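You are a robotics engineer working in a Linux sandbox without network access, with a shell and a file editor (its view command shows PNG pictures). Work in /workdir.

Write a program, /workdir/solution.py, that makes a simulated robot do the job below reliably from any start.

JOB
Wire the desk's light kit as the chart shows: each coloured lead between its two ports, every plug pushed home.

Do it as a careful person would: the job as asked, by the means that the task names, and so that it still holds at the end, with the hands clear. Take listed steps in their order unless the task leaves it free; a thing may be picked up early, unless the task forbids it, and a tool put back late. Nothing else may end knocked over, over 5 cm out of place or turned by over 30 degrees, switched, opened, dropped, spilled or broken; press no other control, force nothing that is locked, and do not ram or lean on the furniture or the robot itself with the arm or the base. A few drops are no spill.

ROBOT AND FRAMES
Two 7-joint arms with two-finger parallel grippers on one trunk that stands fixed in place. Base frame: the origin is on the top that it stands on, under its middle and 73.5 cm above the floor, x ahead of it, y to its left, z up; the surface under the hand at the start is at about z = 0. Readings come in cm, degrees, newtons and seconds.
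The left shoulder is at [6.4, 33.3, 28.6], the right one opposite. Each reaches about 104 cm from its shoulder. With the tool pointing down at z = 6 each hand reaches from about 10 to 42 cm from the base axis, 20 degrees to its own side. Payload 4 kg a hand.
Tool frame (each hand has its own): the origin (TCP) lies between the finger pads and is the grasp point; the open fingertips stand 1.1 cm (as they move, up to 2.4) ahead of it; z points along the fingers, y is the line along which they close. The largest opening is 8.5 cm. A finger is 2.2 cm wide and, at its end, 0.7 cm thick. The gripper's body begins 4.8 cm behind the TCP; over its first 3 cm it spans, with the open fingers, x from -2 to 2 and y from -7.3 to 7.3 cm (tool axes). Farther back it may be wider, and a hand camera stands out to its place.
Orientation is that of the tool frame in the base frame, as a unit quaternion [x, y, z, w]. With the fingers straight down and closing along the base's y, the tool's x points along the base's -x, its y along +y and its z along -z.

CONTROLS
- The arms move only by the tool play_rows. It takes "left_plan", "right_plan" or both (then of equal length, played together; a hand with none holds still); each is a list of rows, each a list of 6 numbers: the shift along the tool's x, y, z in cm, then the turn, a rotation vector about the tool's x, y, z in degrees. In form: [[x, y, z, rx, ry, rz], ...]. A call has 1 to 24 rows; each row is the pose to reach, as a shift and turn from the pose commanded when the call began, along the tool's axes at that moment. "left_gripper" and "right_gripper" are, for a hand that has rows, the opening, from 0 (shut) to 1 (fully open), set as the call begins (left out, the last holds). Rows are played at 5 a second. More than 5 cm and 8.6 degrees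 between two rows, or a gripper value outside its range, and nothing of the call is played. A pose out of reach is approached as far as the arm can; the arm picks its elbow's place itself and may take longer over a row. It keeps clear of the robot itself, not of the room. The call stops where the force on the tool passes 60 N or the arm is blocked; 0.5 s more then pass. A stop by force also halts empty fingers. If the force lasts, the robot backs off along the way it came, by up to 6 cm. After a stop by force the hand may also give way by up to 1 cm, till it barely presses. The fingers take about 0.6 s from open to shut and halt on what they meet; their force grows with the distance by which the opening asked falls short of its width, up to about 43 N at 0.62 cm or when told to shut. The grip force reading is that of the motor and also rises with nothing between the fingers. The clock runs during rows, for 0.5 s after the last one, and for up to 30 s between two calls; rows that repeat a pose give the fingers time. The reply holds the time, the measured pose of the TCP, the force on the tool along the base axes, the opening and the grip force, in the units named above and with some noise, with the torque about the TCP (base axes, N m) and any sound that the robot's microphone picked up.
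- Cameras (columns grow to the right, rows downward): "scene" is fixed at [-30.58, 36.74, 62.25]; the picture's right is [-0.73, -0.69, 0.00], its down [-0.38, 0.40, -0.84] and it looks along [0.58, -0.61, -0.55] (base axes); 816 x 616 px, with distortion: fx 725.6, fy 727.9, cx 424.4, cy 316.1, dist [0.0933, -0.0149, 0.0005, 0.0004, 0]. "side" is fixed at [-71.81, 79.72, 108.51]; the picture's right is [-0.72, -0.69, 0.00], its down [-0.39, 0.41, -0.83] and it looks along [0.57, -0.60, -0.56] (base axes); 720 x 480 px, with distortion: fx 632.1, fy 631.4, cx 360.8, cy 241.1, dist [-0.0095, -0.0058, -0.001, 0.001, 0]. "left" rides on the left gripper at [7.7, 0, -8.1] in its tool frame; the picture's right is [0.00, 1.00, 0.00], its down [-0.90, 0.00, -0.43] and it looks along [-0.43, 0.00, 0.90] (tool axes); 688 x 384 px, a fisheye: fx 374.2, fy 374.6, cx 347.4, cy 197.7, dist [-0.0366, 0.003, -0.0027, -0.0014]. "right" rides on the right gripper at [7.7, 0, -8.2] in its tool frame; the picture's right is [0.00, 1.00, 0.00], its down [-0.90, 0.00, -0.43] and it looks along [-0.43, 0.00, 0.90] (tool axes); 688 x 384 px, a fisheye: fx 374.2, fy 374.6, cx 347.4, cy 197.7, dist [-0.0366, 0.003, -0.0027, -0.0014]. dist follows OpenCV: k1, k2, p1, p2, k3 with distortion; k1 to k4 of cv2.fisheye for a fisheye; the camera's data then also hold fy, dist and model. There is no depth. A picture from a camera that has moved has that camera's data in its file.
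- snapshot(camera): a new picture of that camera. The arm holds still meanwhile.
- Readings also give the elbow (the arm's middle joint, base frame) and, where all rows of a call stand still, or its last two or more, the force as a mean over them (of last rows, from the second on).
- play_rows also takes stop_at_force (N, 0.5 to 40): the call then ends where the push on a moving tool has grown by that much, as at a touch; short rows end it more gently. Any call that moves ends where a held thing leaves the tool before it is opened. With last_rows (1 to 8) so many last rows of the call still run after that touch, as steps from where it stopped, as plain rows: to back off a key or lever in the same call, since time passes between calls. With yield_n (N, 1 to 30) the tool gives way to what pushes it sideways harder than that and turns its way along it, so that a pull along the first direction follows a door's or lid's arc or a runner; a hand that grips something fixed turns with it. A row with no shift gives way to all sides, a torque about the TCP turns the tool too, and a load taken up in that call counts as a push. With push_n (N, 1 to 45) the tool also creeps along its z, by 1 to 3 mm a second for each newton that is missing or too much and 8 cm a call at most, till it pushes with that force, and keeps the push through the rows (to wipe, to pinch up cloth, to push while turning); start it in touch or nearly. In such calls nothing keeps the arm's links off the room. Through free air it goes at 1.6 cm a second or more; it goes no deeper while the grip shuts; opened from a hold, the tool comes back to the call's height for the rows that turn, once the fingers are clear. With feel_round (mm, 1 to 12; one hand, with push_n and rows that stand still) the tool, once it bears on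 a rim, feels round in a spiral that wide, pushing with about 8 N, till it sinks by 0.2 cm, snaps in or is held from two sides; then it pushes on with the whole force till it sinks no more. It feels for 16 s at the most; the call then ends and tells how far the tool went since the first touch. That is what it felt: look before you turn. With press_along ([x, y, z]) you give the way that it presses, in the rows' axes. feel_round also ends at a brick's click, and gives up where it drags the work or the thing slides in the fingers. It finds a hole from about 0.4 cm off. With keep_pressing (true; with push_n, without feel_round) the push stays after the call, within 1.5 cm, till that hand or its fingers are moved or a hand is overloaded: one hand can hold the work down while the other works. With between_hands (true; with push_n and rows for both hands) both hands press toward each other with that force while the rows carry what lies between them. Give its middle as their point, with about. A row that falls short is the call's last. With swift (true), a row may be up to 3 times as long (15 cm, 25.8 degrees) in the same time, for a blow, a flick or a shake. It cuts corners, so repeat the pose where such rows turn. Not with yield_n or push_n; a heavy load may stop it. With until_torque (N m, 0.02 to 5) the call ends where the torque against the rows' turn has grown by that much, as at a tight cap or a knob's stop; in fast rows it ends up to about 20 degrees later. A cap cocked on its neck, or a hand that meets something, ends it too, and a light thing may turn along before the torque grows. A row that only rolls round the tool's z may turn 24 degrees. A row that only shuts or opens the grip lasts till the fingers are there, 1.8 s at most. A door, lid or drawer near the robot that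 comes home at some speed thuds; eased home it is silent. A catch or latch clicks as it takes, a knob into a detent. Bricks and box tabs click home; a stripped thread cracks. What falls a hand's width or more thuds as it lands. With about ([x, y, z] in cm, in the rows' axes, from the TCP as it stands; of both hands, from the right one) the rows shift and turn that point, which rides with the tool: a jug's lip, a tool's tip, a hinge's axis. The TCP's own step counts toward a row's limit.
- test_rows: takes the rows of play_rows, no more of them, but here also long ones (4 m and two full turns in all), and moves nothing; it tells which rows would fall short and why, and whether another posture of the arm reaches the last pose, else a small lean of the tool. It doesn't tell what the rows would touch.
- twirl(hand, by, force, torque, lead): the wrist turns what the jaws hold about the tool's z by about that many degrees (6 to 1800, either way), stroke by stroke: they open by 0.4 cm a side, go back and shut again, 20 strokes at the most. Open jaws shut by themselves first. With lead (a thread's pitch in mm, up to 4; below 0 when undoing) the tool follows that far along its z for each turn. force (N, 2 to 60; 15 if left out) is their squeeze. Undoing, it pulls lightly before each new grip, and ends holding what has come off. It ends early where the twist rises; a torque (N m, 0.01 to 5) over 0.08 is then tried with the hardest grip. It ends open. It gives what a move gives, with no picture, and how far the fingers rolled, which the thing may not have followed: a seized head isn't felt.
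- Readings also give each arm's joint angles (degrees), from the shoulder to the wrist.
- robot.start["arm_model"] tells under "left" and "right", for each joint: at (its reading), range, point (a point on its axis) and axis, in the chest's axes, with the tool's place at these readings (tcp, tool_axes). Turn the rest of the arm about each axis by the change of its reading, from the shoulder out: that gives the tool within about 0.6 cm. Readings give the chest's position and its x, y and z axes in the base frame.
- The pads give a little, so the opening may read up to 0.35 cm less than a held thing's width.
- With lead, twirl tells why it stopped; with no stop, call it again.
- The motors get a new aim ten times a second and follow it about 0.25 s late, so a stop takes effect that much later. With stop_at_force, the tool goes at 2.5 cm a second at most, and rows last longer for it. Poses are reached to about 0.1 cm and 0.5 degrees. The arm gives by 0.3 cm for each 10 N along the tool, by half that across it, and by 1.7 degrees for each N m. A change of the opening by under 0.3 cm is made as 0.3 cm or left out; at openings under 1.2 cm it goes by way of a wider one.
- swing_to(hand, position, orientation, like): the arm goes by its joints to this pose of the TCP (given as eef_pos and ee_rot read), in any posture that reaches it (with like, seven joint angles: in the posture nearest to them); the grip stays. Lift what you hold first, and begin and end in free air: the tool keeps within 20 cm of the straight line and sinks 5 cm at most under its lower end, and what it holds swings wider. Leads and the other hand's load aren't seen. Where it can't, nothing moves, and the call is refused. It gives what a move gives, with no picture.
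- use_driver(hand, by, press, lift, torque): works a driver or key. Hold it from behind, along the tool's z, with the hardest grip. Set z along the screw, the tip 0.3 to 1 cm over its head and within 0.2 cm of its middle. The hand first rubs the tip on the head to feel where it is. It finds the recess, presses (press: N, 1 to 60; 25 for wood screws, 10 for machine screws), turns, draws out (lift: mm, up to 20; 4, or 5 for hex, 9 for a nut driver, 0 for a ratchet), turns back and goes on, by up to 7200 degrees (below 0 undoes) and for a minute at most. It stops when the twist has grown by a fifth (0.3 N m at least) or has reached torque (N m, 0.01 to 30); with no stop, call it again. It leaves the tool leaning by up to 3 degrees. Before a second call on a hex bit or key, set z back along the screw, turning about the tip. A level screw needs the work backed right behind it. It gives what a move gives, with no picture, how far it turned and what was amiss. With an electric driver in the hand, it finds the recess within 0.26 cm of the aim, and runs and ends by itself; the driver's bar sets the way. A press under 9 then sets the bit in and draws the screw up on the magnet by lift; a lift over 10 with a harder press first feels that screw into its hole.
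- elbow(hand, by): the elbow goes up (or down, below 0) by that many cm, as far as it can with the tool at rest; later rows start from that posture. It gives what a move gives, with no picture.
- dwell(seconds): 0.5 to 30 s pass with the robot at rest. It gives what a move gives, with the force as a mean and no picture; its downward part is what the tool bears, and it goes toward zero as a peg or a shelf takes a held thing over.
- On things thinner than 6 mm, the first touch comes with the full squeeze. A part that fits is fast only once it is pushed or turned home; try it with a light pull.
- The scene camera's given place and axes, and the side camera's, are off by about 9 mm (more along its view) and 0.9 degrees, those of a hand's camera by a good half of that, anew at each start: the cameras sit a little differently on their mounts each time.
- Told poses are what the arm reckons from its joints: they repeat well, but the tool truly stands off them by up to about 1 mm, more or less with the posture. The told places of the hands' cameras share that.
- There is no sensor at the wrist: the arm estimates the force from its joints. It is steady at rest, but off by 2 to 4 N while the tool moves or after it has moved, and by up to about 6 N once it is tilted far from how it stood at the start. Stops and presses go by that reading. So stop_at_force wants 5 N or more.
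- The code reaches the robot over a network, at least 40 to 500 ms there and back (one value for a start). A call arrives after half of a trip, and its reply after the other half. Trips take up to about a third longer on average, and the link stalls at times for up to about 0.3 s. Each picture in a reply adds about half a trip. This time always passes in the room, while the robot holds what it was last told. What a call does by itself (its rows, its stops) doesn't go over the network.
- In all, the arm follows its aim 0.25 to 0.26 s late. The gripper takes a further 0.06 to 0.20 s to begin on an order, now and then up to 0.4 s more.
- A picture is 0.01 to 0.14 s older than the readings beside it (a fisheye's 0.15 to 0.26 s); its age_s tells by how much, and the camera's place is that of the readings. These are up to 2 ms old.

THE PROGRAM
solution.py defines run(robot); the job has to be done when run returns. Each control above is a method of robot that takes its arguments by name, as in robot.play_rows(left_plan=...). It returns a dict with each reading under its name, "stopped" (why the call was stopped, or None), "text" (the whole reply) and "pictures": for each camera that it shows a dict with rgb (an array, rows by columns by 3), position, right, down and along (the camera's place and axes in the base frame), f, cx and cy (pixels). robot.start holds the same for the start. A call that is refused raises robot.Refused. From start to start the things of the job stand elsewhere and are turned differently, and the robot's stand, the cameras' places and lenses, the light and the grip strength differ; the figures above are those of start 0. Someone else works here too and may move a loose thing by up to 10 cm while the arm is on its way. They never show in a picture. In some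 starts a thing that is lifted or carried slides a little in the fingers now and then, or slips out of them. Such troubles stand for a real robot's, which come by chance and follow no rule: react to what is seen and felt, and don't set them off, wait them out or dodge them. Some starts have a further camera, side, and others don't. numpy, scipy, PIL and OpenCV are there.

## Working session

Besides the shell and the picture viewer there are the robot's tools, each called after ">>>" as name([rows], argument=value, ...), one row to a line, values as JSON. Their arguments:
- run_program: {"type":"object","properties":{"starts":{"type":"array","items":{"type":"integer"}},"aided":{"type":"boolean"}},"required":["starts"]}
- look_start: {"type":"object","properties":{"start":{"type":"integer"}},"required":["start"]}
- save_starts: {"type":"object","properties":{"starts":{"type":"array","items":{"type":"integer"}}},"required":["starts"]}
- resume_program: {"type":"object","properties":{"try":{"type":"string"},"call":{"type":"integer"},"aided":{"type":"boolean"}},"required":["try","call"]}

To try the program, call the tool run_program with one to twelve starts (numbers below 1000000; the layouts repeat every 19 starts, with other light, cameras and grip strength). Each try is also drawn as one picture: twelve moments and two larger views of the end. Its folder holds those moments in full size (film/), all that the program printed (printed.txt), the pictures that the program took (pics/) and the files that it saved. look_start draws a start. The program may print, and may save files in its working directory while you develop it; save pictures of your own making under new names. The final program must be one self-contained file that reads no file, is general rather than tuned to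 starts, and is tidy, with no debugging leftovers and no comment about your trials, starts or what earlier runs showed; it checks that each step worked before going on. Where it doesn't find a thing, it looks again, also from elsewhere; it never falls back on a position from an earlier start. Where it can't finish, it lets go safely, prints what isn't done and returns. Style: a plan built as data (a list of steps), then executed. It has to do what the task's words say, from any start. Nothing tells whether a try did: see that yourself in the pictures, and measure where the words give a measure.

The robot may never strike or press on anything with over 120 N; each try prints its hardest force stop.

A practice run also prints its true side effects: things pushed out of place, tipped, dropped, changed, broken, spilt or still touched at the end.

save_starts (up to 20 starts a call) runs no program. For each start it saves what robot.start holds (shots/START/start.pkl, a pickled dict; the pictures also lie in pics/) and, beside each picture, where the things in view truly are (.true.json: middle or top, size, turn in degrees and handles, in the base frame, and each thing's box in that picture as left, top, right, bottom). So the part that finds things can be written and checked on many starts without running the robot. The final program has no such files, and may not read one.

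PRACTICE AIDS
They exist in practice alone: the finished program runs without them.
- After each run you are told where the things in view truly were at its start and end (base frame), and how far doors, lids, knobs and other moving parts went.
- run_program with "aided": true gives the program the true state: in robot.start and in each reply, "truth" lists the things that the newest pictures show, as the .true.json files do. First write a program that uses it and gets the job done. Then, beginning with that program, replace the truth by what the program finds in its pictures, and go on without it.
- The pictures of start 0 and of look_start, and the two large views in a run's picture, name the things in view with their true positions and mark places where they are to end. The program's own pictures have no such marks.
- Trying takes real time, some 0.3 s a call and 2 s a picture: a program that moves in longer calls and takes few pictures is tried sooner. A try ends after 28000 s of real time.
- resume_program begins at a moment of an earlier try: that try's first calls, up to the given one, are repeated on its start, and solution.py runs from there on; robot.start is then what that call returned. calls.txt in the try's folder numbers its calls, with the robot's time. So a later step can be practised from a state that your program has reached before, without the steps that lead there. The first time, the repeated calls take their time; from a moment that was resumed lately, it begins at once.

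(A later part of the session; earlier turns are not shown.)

View /workdir/v/m0.png

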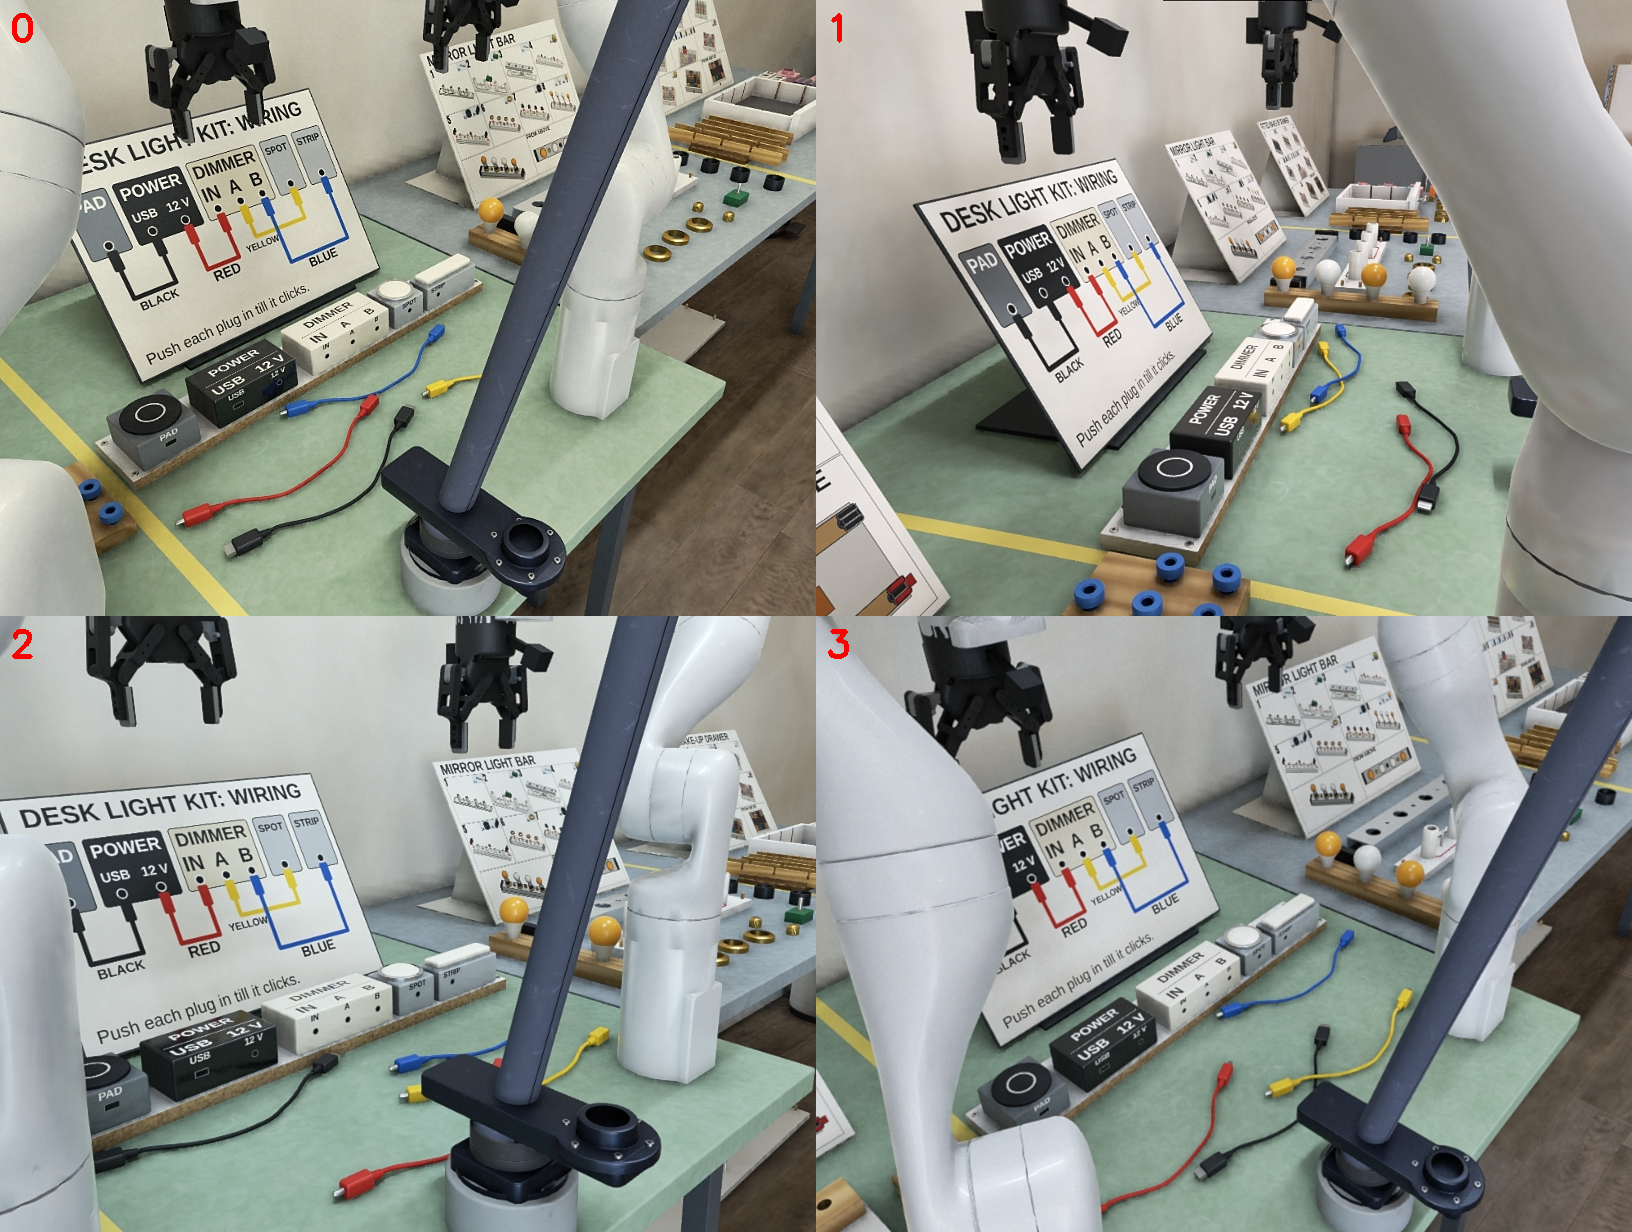

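View /workdir/v/m1.png

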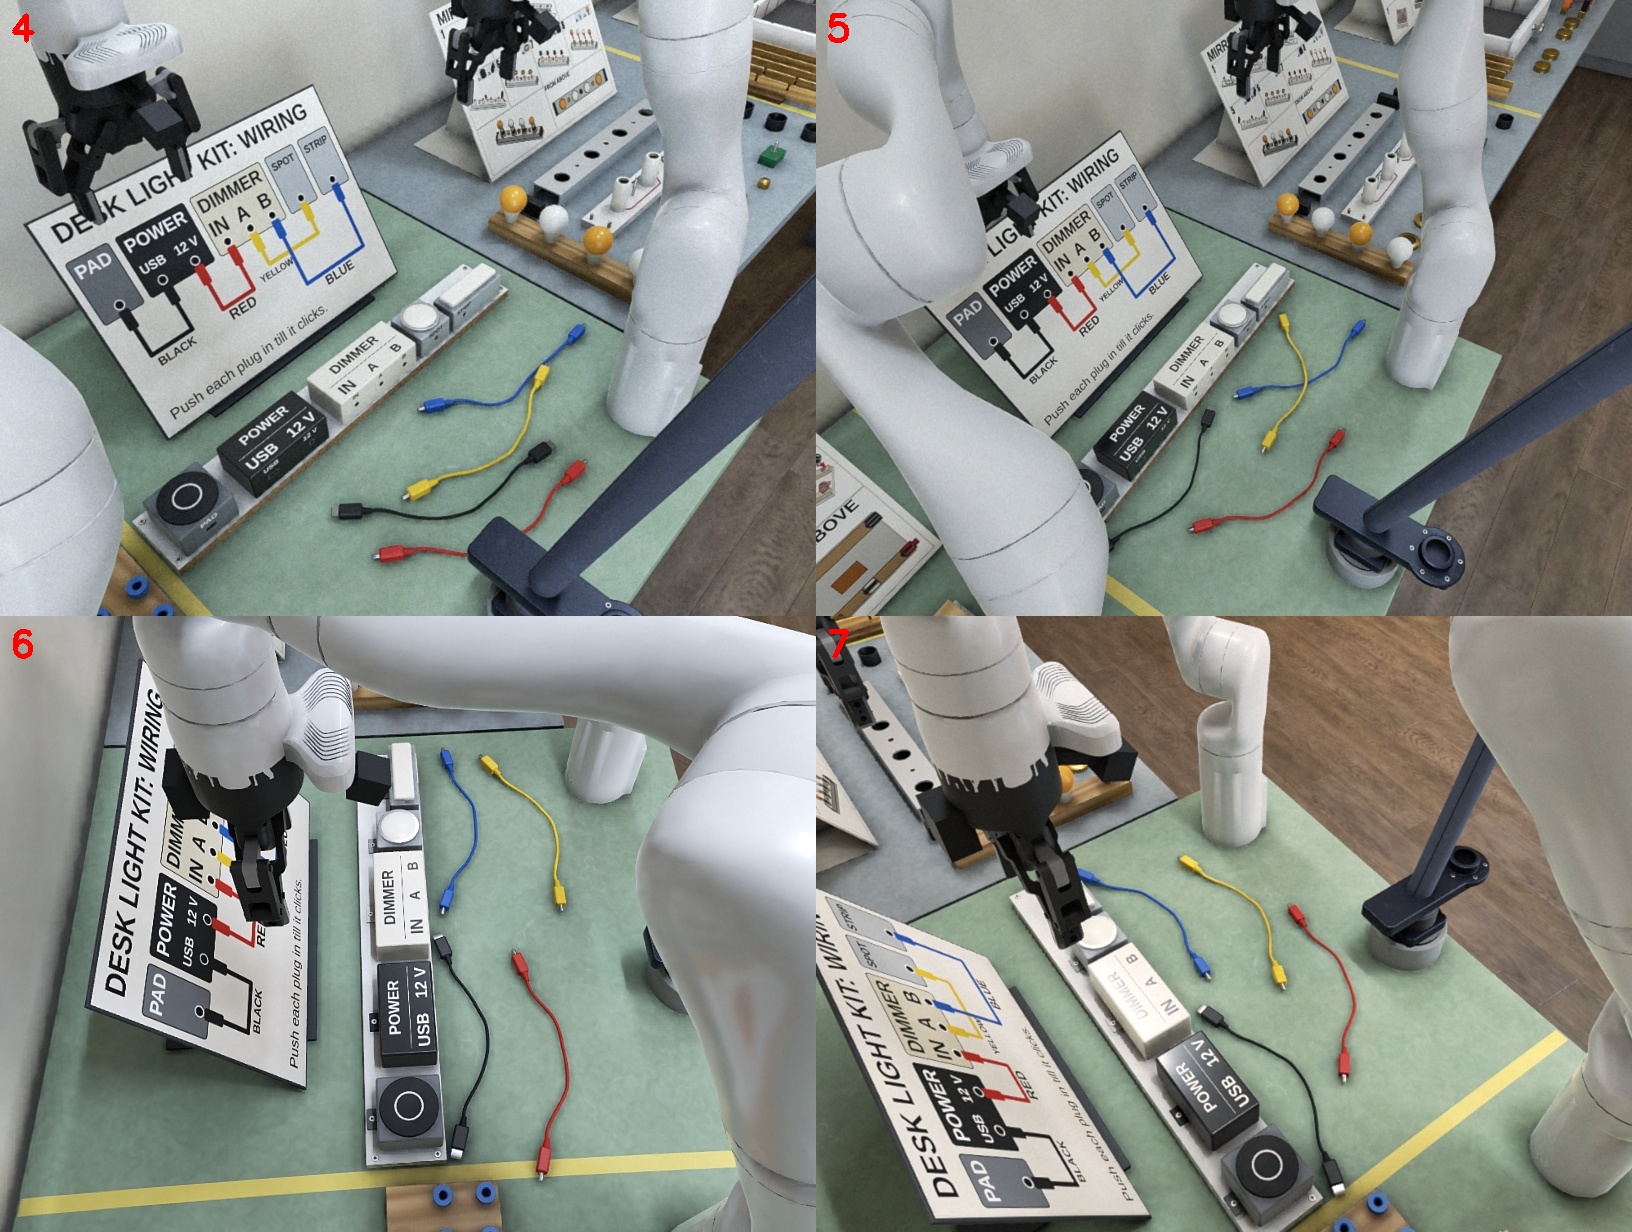

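View /workdir/v/m2.png

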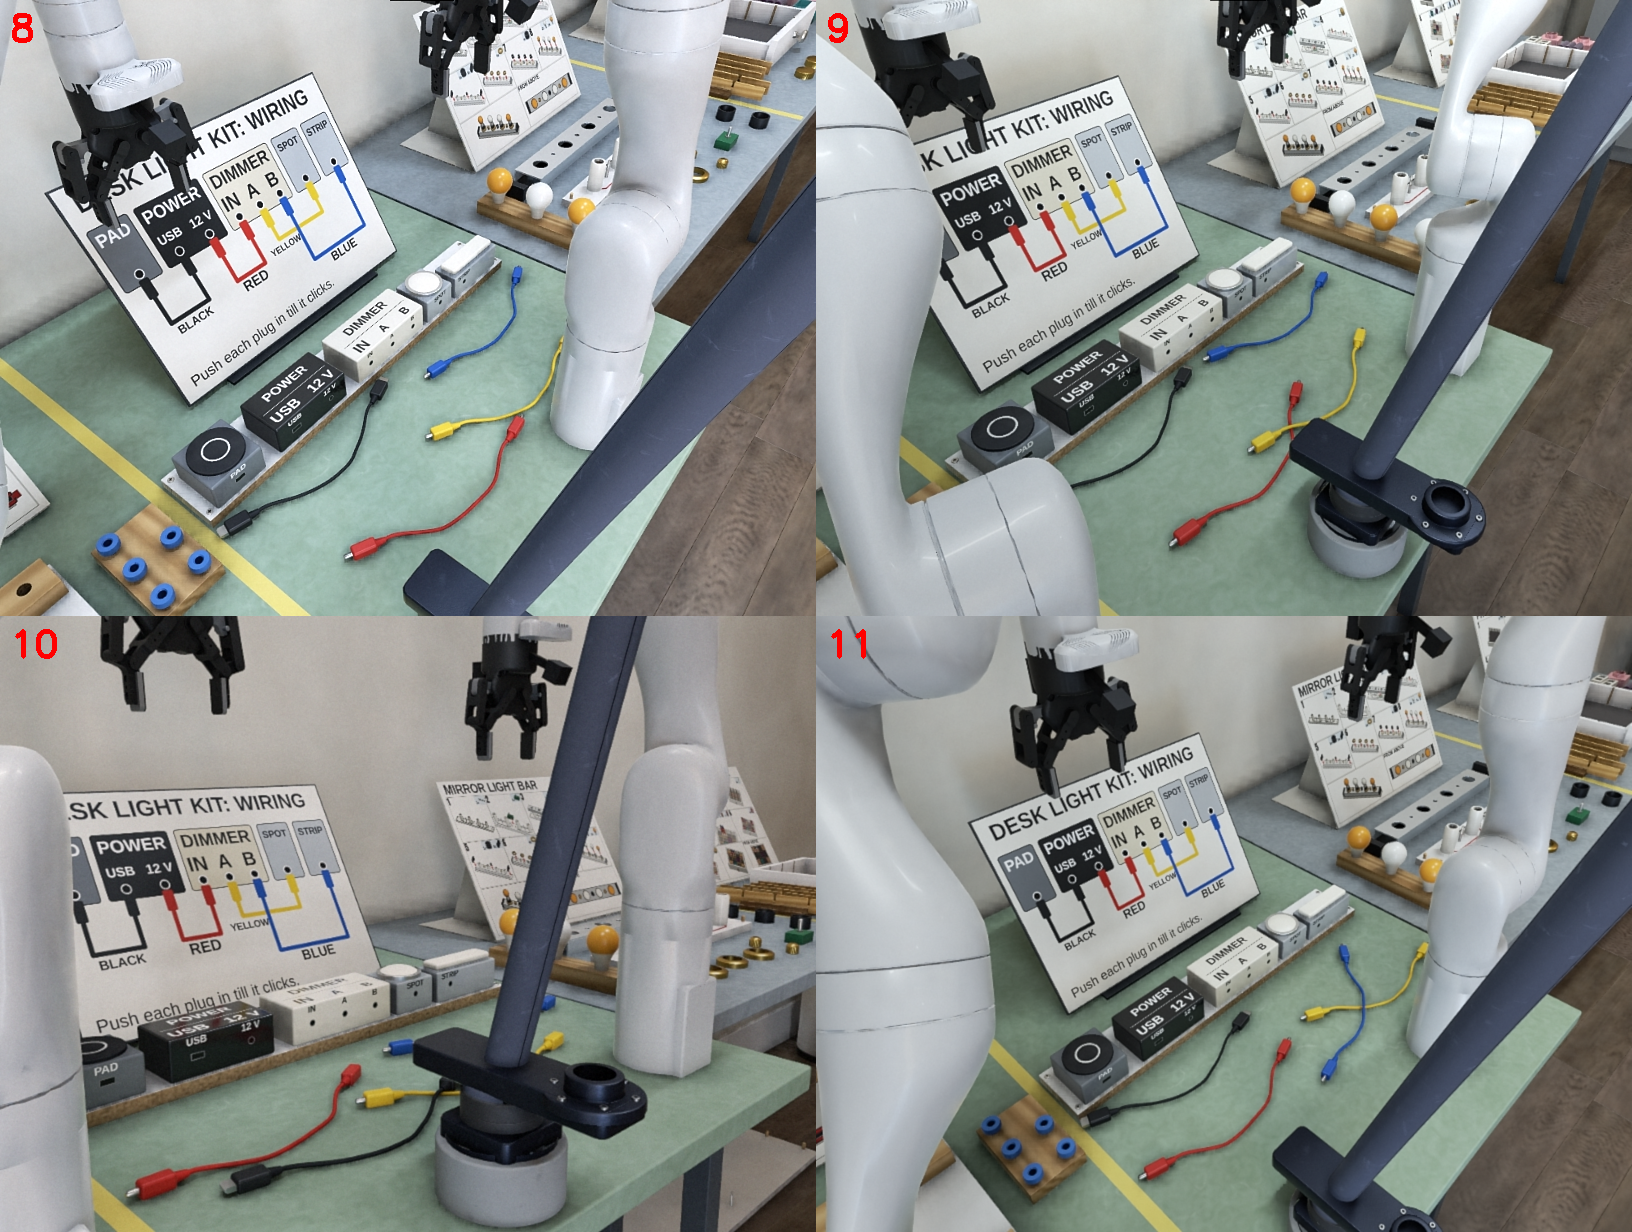

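View /workdir/v/m3.png

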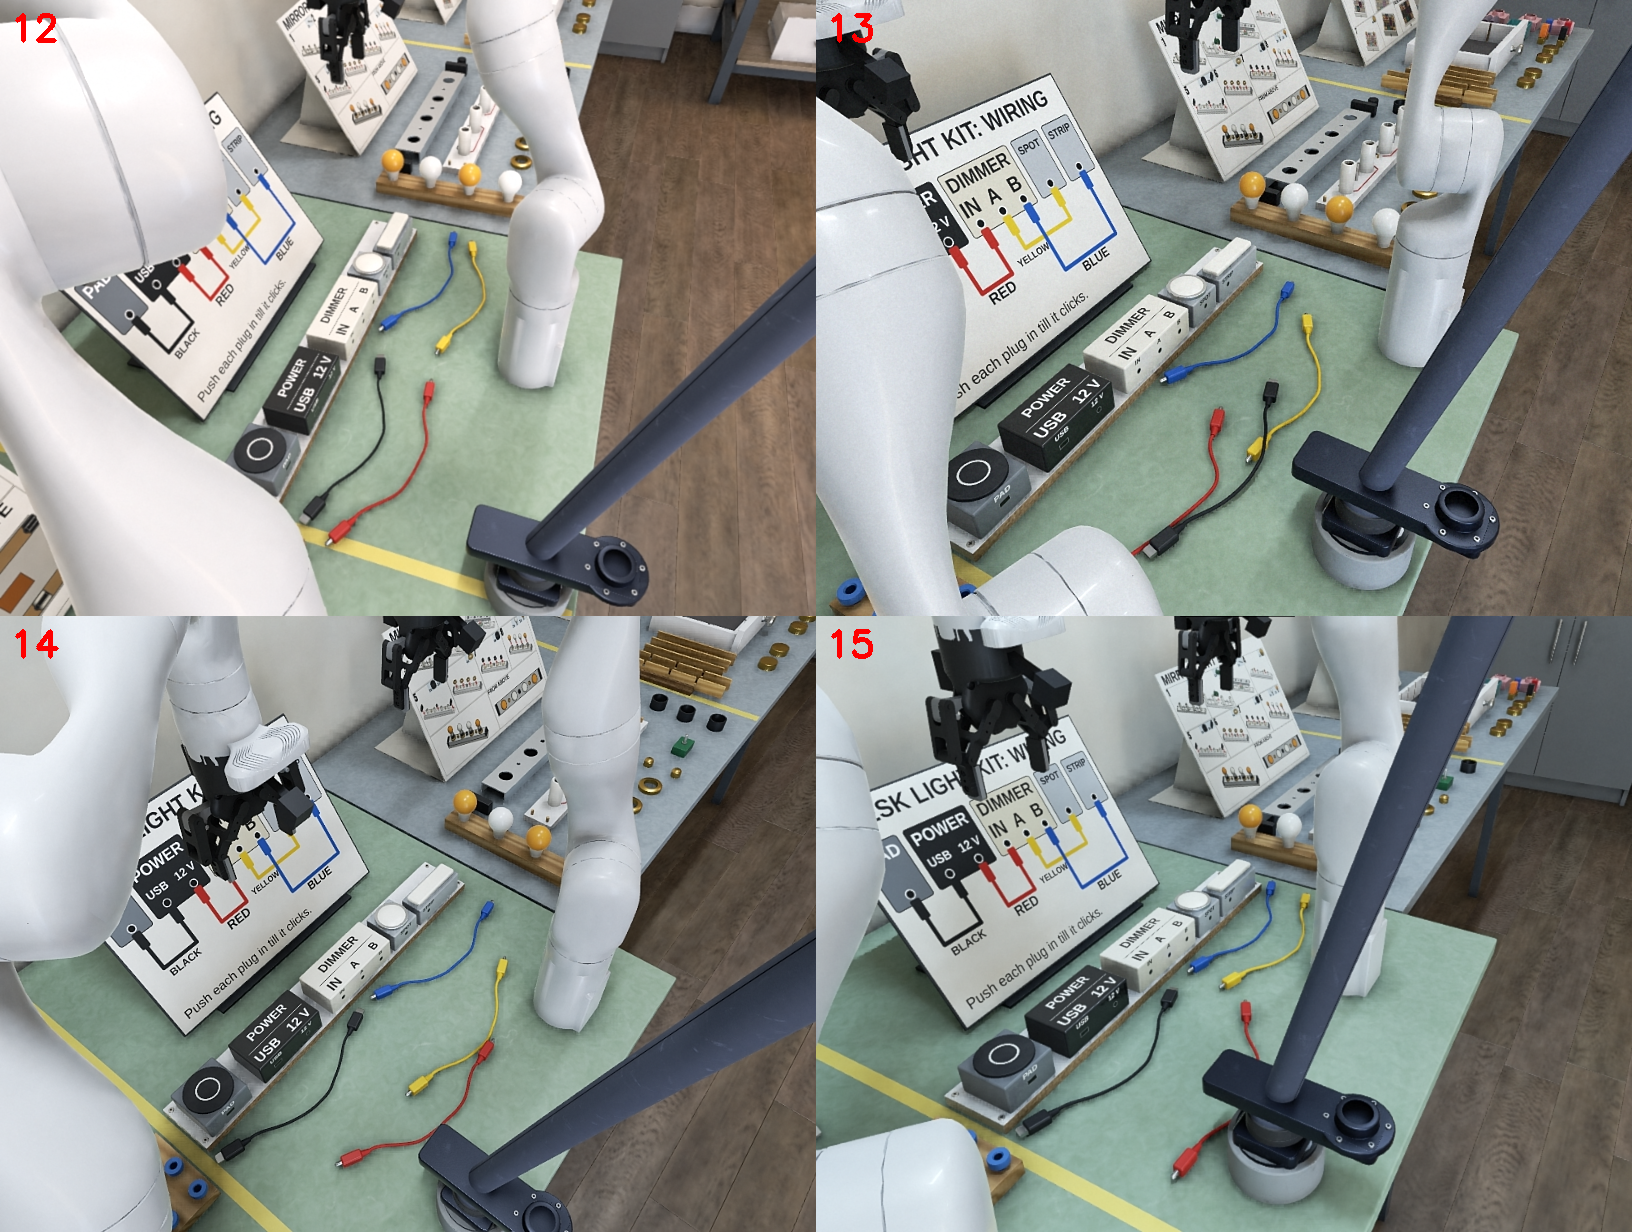

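View /workdir/v/m4.png

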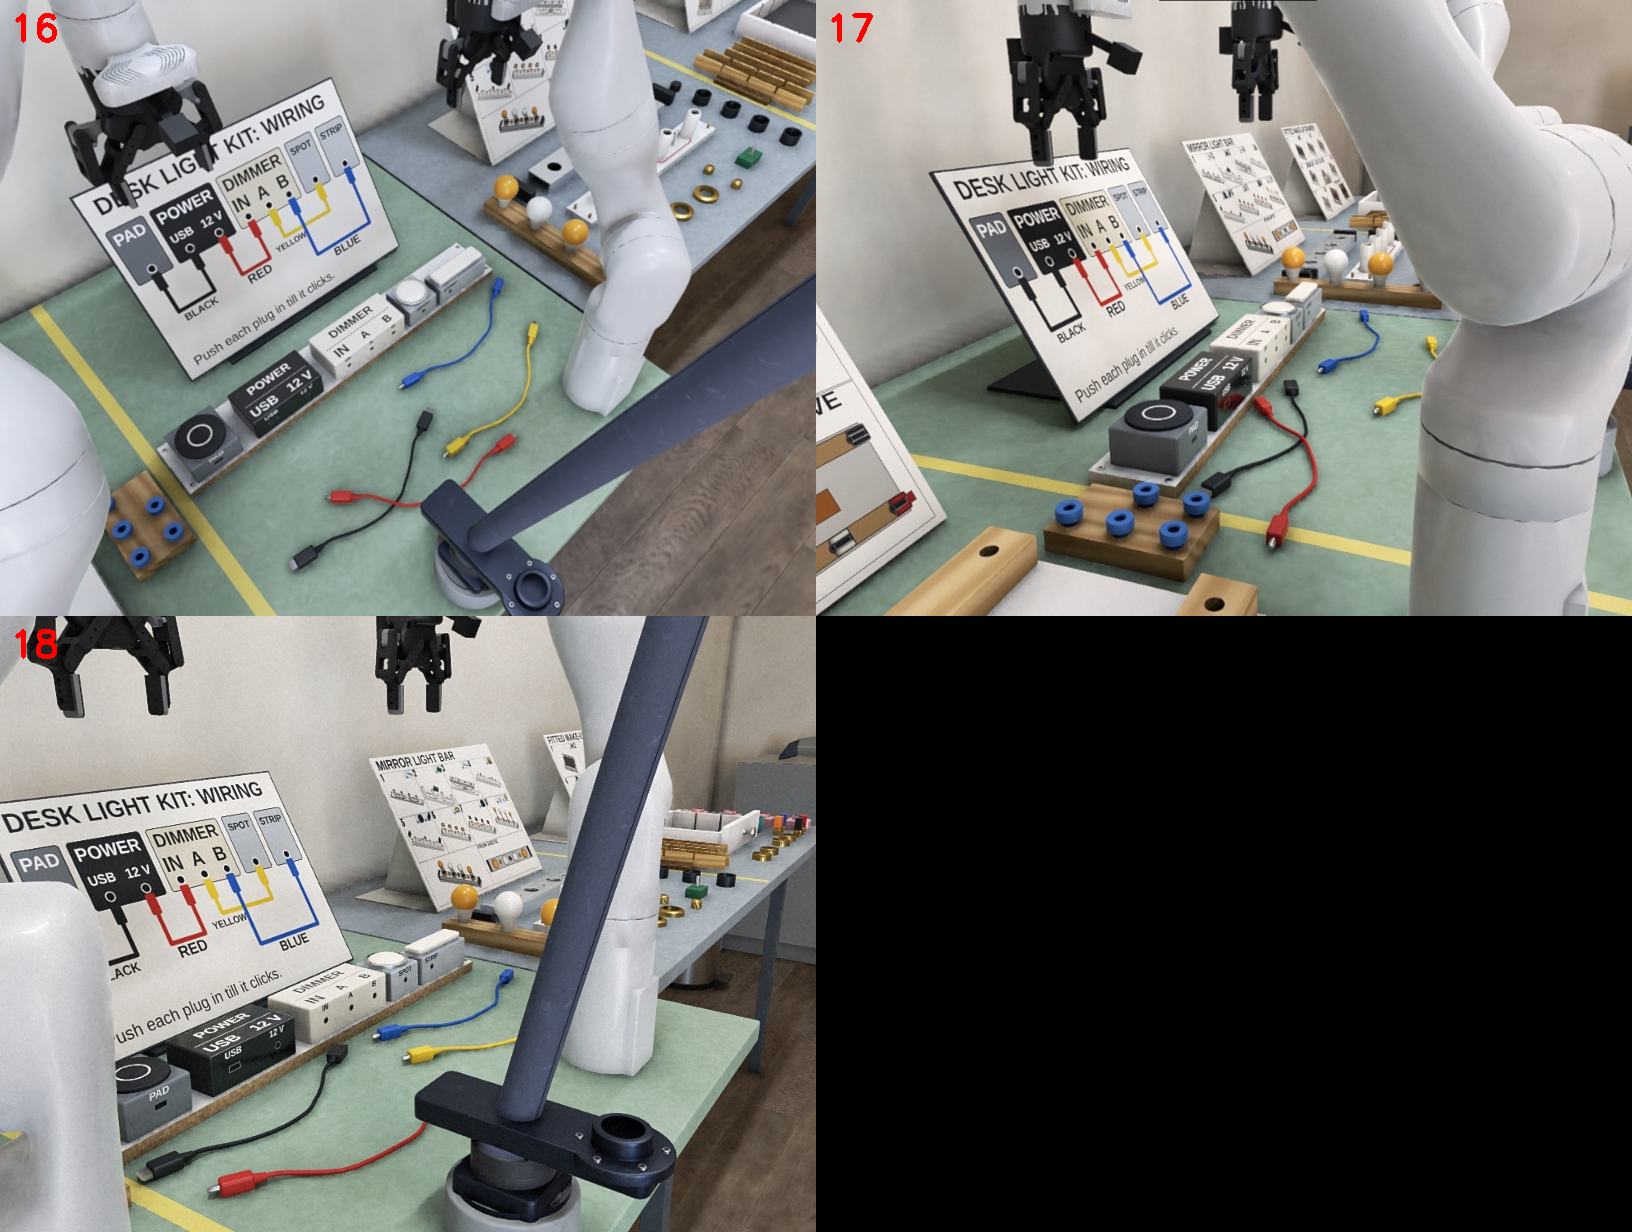

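```bash
cd /workdir; cat > lay.py <<'E'
import json,glob,numpy as np
for i in range(19):
    th={}
    for f in glob.glob(f'shots/{i}/pics/*.true.json'):
        for t in json.load(open(f))['things']:
            th[(t['name'],tuple(t['centre']))]=t
    print(i, ' | '.join(f"{t['name'][:3]} {t['centre']} {t['yaw']:.0f}"+(f" T{t['tilt']}" if t['tilt']!=90 else '') for k,t in sorted(th.items()) if 'plug' in k[0]))
    if i==0: print(set(k[0] for k in th))
names=set()
for f in glob.glob('shots/*/pics/*.true.json'):
    for t in json.load(open(f))['things']: names.add(t['name'])
print(names)
E
python3 lay.py
```

```text
0 bla [17.2, 11.8, 0.6] -13 | bla [19.2, -12.5, 0.6] -158 | blu [28.7, -28.7, 0.7] -166 | blu [29.9, -4.3, 0.7] -20 | red [23.9, -11.0, 0.7] -163 | red [23.9, 13.4, 0.7] -17 | yel [20.0, -19.5, 0.7] -12 | yel [22.0, -43.8, 0.7] -158
{'amber bulb', 'black lead', 'yellow plug', 'end cap', 'black plug', 'red lead', 'yellow lead', 'blue lead', 'white bulb', 'red plug', 'blue plug'}
1 bla [14.0, 5.4, 0.6] -9 | bla [17.6, -18.7, 0.6] -154 | blu [28.1, -13.8, 0.7] -13 T88 | blu [29.0, -38.2, 0.7] -161 | red [17.2, -8.6, 0.7] -168 | red [19.4, 15.6, 0.7] -22 | yel [30.0, -5.3, 0.7] -16 | yel [30.3, -29.7, 0.7] -162
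2 bla [29.4, 18.1, 0.6] -14 | bla [30.6, -6.2, 0.6] -160 | blu [24.1, -12.3, 0.7] -13 | blu [25.8, -36.6, 0.7] -159 | red [11.2, 5.8, 0.7] -5 | red [16.3, -18.0, 0.7] -150 T89 | yel [13.7, -32.6, 0.7] -174 | yel [18.4, -8.7, 0.7] -28
3 bla [14.6, 7.2, 0.6] -10 | bla [17.5, -16.9, 0.6] -156 | blu [27.6, -37.4, 0.7] -169 | blu [30.1, -13.2, 0.7] -23 | red [20.1, 20.7, 0.7] -11 | red [22.6, -3.5, 0.7] -157 | yel [13.3, -30.5, 0.7] -169 | yel [15.9, -6.3, 0.7] -24 T88
4 bla [11.7, -17.8, 0.6] 168 | bla [23.5, 3.5, 0.6] -46 | blu [19.6, -38.1, 0.7] -179 | blu [26.4, -14.7, 0.7] -33 | red [6.9, -18.4, 0.7] 175 | red [16.2, 4.1, 0.7] -40 | yel [18.8, -28.3, 0.7] -164 | yel [19.4, -3.9, 0.7] -19
5 bla [29.4, -5.2, 0.6] -164 | bla [30.1, 19.1, 0.6] -19 | blu [17.2, -35.0, 0.7] 175 | blu [26.9, -12.6, 0.7] -38 | red [10.4, -13.0, 0.7] 174 | red [20.2, 9.3, 0.7] -41 | yel [19.2, -7.2, 0.7] 4 | yel [29.1, -29.1, 0.7] -135
6 bla [30.5, 18.4, 0.6] -17 | bla [30.6, -5.9, 0.6] -163 | blu [27.7, -37.6, 0.7] -167 | blu [29.5, -13.3, 0.7] -22 | red [20.9, -3.0, 0.7] -164 | red [21.3, 21.4, 0.7] -18 | yel [14.4, -12.9, 0.7] 0 | yel [21.5, -36.2, 0.7] -146
7 bla [28.8, -5.1, 0.6] -164 | bla [29.4, 19.3, 0.6] -19 | blu [25.5, -12.6, 0.7] -6 | blu [30.3, -36.5, 0.7] -152 | red [9.4, -12.2, 0.7] 172 | red [19.6, 10.0, 0.7] -42 | yel [16.3, -29.5, 0.7] -167 | yel [17.9, -5.2, 0.7] -21
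8 bla [30.1, 4.0, 0.6] -17 | bla [30.4, -20.4, 0.6] -162 | blu [26.5, -28.3, 0.7] -12 | blu [28.7, -52.5, 0.7] -158 | red [12.4, -26.2, 0.7] -173 | red [16.7, -2.2, 0.7] -27 | yel [15.0, -44.0, 0.7] -173 | yel [19.5, -20.1, 0.7] -28
9 bla [28.5, 17.9, 0.6] -14 | bla [30.0, -6.4, 0.6] -159 | blu [28.1, -37.3, 0.7] -166 | blu [29.4, -13.0, 0.7] -20 | red [13.6, 11.0, 0.7] -10 | red [16.5, -13.2, 0.7] -157 | yel [14.8, -3.9, 0.7] -16 T88 | yel [15.9, -28.1, 0.7] -160
10 bla [13.8, 13.2, 0.6] -10 | bla [15.9, -11.1, 0.7] -158 T88 | blu [24.9, -38.3, 0.7] -166 | blu [26.1, -13.9, 0.7] -20 | red [18.1, 18.7, 0.7] -3 | red [24.0, -4.9, 0.7] -149 | yel [15.9, -27.7, 0.7] -168 | yel [17.9, -3.4, 0.7] -22
11 bla [28.8, -15.3, 0.6] -167 | bla [30.6, 8.9, 0.6] -21 | blu [13.9, -17.5, 0.7] 14 | blu [26.9, -38.3, 0.7] -133 | red [19.8, 8.6, 0.7] -15 | red [20.7, -15.8, 0.7] -161 | yel [17.9, -48.1, 0.7] -171 | yel [21.8, -24.2, 0.7] -24
12 bla [27.8, -25.4, 0.6] -163 | bla [27.8, -1.0, 0.6] -17 | blu [25.2, -58.6, 0.7] -173 | blu [29.5, -34.6, 0.7] -27 | red [19.1, -23.0, 0.7] -173 | red [23.4, 1.0, 0.7] -27 | yel [19.6, -32.7, 0.7] -14 | yel [20.9, -57.0, 0.7] -160
13 bla [17.3, 10.0, 0.6] -16 | bla [18.0, -14.3, 0.6] -161 | blu [26.1, -35.0, 0.7] -172 | blu [30.1, -10.9, 0.7] -27 | red [20.4, 17.7, 0.7] -15 | red [21.2, -6.7, 0.7] -161 | yel [14.9, -5.3, 0.7] -5 | yel [20.1, -29.2, 0.7] -151
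14 bla [29.6, -10.5, 0.6] -163 | bla [29.7, 13.8, 0.6] -17 | blu [25.9, -41.4, 0.7] -171 | blu [29.5, -17.3, 0.7] -26 | red [10.8, -18.5, 0.7] -176 | red [16.2, 5.3, 0.7] -30 | yel [15.4, -8.2, 0.7] -13 | yel [17.1, -32.5, 0.7] -159
15 bla [24.3, -16.0, 0.6] -164 | bla [25.0, 8.3, 0.6] -19 | blu [24.8, -24.6, 0.7] -15 | blu [25.7, -49.0, 0.7] -161 | red [7.9, 5.0, 0.7] -3 | red [13.9, -18.7, 0.7] -149 | yel [18.9, -48.0, 0.7] -163 | yel [18.9, -23.6, 0.7] -17
16 bla [15.3, 14.7, 0.6] -9 | bla [18.9, -9.4, 0.6] -156 | blu [25.5, -12.8, 0.7] -8 | blu [29.4, -36.9, 0.7] -154 | red [8.4, -15.5, 0.7] 173 | red [18.2, 6.6, 0.7] -43 T88 | yel [12.9, -9.9, 0.7] -3 | yel [18.7, -33.6, 0.7] -149
17 bla [29.0, -6.1, 0.6] -158 | bla [29.4, 18.0, 0.6] -16 | blu [25.9, -39.1, 0.7] -164 | blu [26.4, -14.7, 0.7] -18 | red [22.0, 23.1, 0.7] 3 | red [30.6, 0.4, 0.7] -142 T89 | yel [14.4, -28.7, 0.7] -170 | yel [17.3, -4.5, 0.7] -24
18 bla [28.5, 8.9, 0.6] -14 | bla [30.1, -15.4, 0.6] -159 | blu [26.1, -47.5, 0.7] -169 | blu [28.5, -23.2, 0.7] -23 | red [15.3, -16.1, 0.7] -177 | red [21.4, 7.5, 0.7] -32 | yel [17.8, -44.5, 0.7] -173 | yel [22.2, -20.5, 0.7] -28
{'amber bulb', 'black lead', 'yellow plug', 'end cap', 'bulb holder', 'black plug', 'red lead', 'yellow lead', 'blue lead', 'castor socket', 'white bulb', 'red plug', 'blue plug'}
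```

>>> look_start(start=13)

```text
clock: 0.0
left_eef_pos: [54.02, 6.21, 30.63]
left_ee_rot: [0.0, 1.0, 0.0, -0.001]
left_ft_force: [0.0, 0.0, 0.0]
left_wrist_torque: [0.0, 0.0, 0.0]
left_width: 8.52
left_gripper_force: 0.1
left_joint angles: [17.2, 36.5, -25.2, 58.4, 14.6, 87.9, 141.5]
left_elbow: [29.9, 26.21, 62.61]
right_eef_pos: [35.53, -29.18, 35.6]
right_ee_rot: [0.0, 1.0, 0.0, 0.0]
right_ft_force: [0.0, 0.0, 0.0]
right_wrist_torque: [0.0, 0.0, 0.0]
right_width: 8.52
right_gripper_force: 0.0
right_joint angles: [111.7, -31.9, 65.9, 100.9, 28.9, 92.9, 132.2]
right_elbow: [14.9, -52.89, 64.6]
chest position: [0.01, -0.01, 28.6]
chest axes: [[1.0, 0.0, 0.0], [0.0, 1.0, 0.0], [0.0, 0.0, 1.0]]
pictures: runs/002_start13/pics/000_scene.png, runs/002_start13/pics/000_right.png, runs/002_start13/pics/000_left.png, runs/002_start13/pics/000_side.png
```

View /workdir/runs/002_start13/pics/000_scene.png

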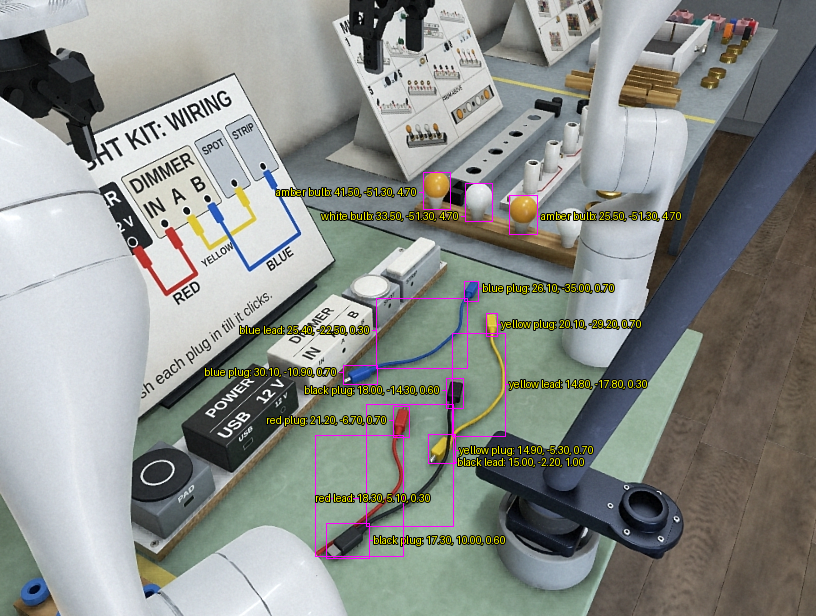

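```bash
cd /workdir; cat > laydraw.py <<'E'
import json,glob,numpy as np,cv2
ims=[]
col={'bla':(0,0,0),'red':(0,0,255),'yel':(0,190,220),'blu':(255,80,0)}
for i in range(19):
    th={}
    for f in glob.glob(f'shots/{i}/pics/*.true.json'):
        for t in json.load(open(f))['things']:
            th[(t['name'],tuple(t['centre']))]=t
    im=np.full((230,420,3),255,np.uint8)
    def P(x,y): return (int((30-y)*4.5),int((42-x)*4.5))
    for k,t in th.items():
        if 'plug' in k[0]:
            a=np.radians(t['yaw']+90);d=np.array([np.cos(a),np.sin(a)]);c=np.array(t['centre'][:2])
            cv2.line(im,P(*(c-2.*d)),P(*(c+2.*d)),col[k[0][:3]],6)
        if 'lead' in k[0]:
            c=np.array(t['centre'][:2]);p=np.array(t['corners'])[:,:2]
            p=np.unique(p,axis=0)
            A=np.polyfit([0,.5,1],np.array([p[0],c,p[-1]]),2)
            pts=[P(*(A[0]*s*s+A[1]*s+A[2])) for s in np.linspace(0,1,20)]
            cv2.polylines(im,[np.array(pts)],False,col[k[0][:3]],2)
    for c in [(0,0),(6,33),(6,-33)]: cv2.circle(im,P(*c),int(4.6*4.5),(99,99,99),1)
    cv2.putText(im,str(i),(5,20),0,.7,(0,0,0),2);cv2.rectangle(im,(0,0),(419,229),(0,0,0))
    ims.append(im)
ims.append(ims[0]*0)
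cv2.imwrite('v/lay.png',np.vstack([np.hstack(ims[4*k:4*k+4]) for k in range(5)]))
E
python3 laydraw.py
```

```text
(no output)
```

View /workdir/v/lay.png

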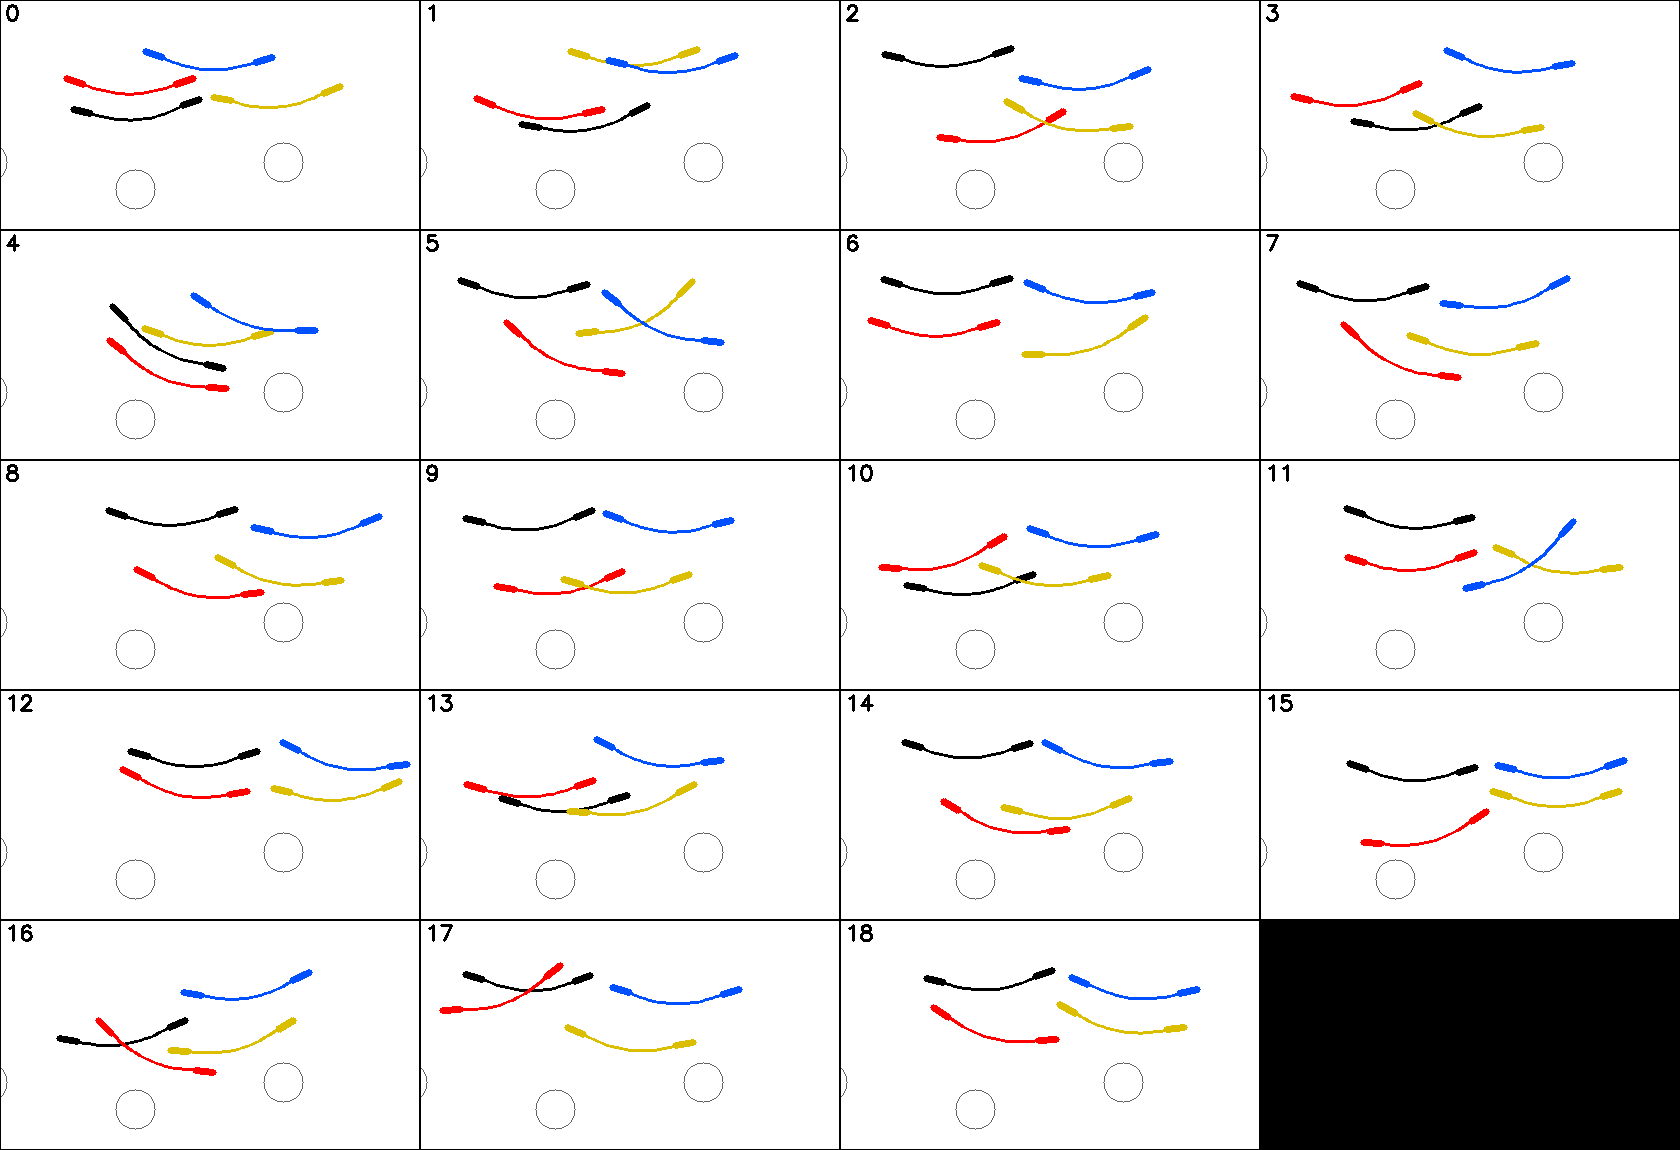

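```bash
cd /workdir; cat > solution.py <<'E'
import numpy as np, pickle, os, sys, time
from scipy.spatial.transform import Rotation as Rot
def pose(r,h): return np.array(r[h+'_eef_pos'],float), Rot.from_quat(r[h+'_ee_rot']).as_matrix()
def down(yaw=0,pitch=0):
    R0=np.diag([-1.,1,-1])
    return Rot.from_euler('z',yaw,degrees=True).as_matrix()@Rot.from_euler('y',-pitch,degrees=True).as_matrix()@R0
def run(robot):
    print(os.getcwd(),os.listdir('.'),sys.version,[a for a in dir(robot) if not a.startswith('__')])
    st={'r':robot.start}
    def go(h,p,R,grip=None,**k):
        p0,R0=pose(st['r'],h)
        d=R0.T@(np.array(p)-p0); w=Rot.from_matrix(R0.T@R).as_rotvec(degrees=True)
        n=int(max(np.linalg.norm(d)/3,np.linalg.norm(w)/7,1))+1
        rows=[list(np.r_[d,w]*(i+1)/n) for i in range(n)]
        a={h+'_plan':rows}
        if grip is not None:a[h+'_gripper']=grip
        t=time.time()
        r=robot.play_rows(**a,**k);st['r']=r
        print(h,p,r[h+'_eef_pos'],r[h+'_ee_rot'],r['stopped'],list(r['pictures']),r['clock'],time.time()-t)
        return r
    def snap(c):
        t=time.time()
        r=robot.snapshot(camera=c);print('snap',time.time()-t,list(r['pictures']));return r
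    r=go('left',[30,5,34],down());print(r['text']);print(r.keys())
    r=snap('left');print(r['text']);print({k:v for k,v in r['pictures']['left'].items() if k!='rgb'})
    go('right',[32,-35,34],down());snap('right')
    go('right',[32,-45,34],down())
    go('left',[28,8,14],down());snap('left')
    go('left',[28,12,7],down());snap('left')
    go('left',[28,2,7],down());snap('left')
    go('left',[28,-8,7],down());snap('left')
    go('left',[28,-8,7],down(0,15));snap('left')
    go('left',[28,-20,7],down(0,15));snap('left')
    go('left',[26,-30,7],down(0,15));snap('left')
    go('left',[24,-20,15],down(0,0))
    go('left',[23.9,13.4,12],down(73,0));snap('left')
    go('left',[23.9,13.4,4],down(73,0));snap('left')
    go('left',[17.2,11.8,4],down(77,0));snap('left')
    r=robot.test_rows(left_plan=[[0,50,0,0,0,0],[0,-60,0,0,0,0]]);print(r)
E
```

```text
(no output)
```

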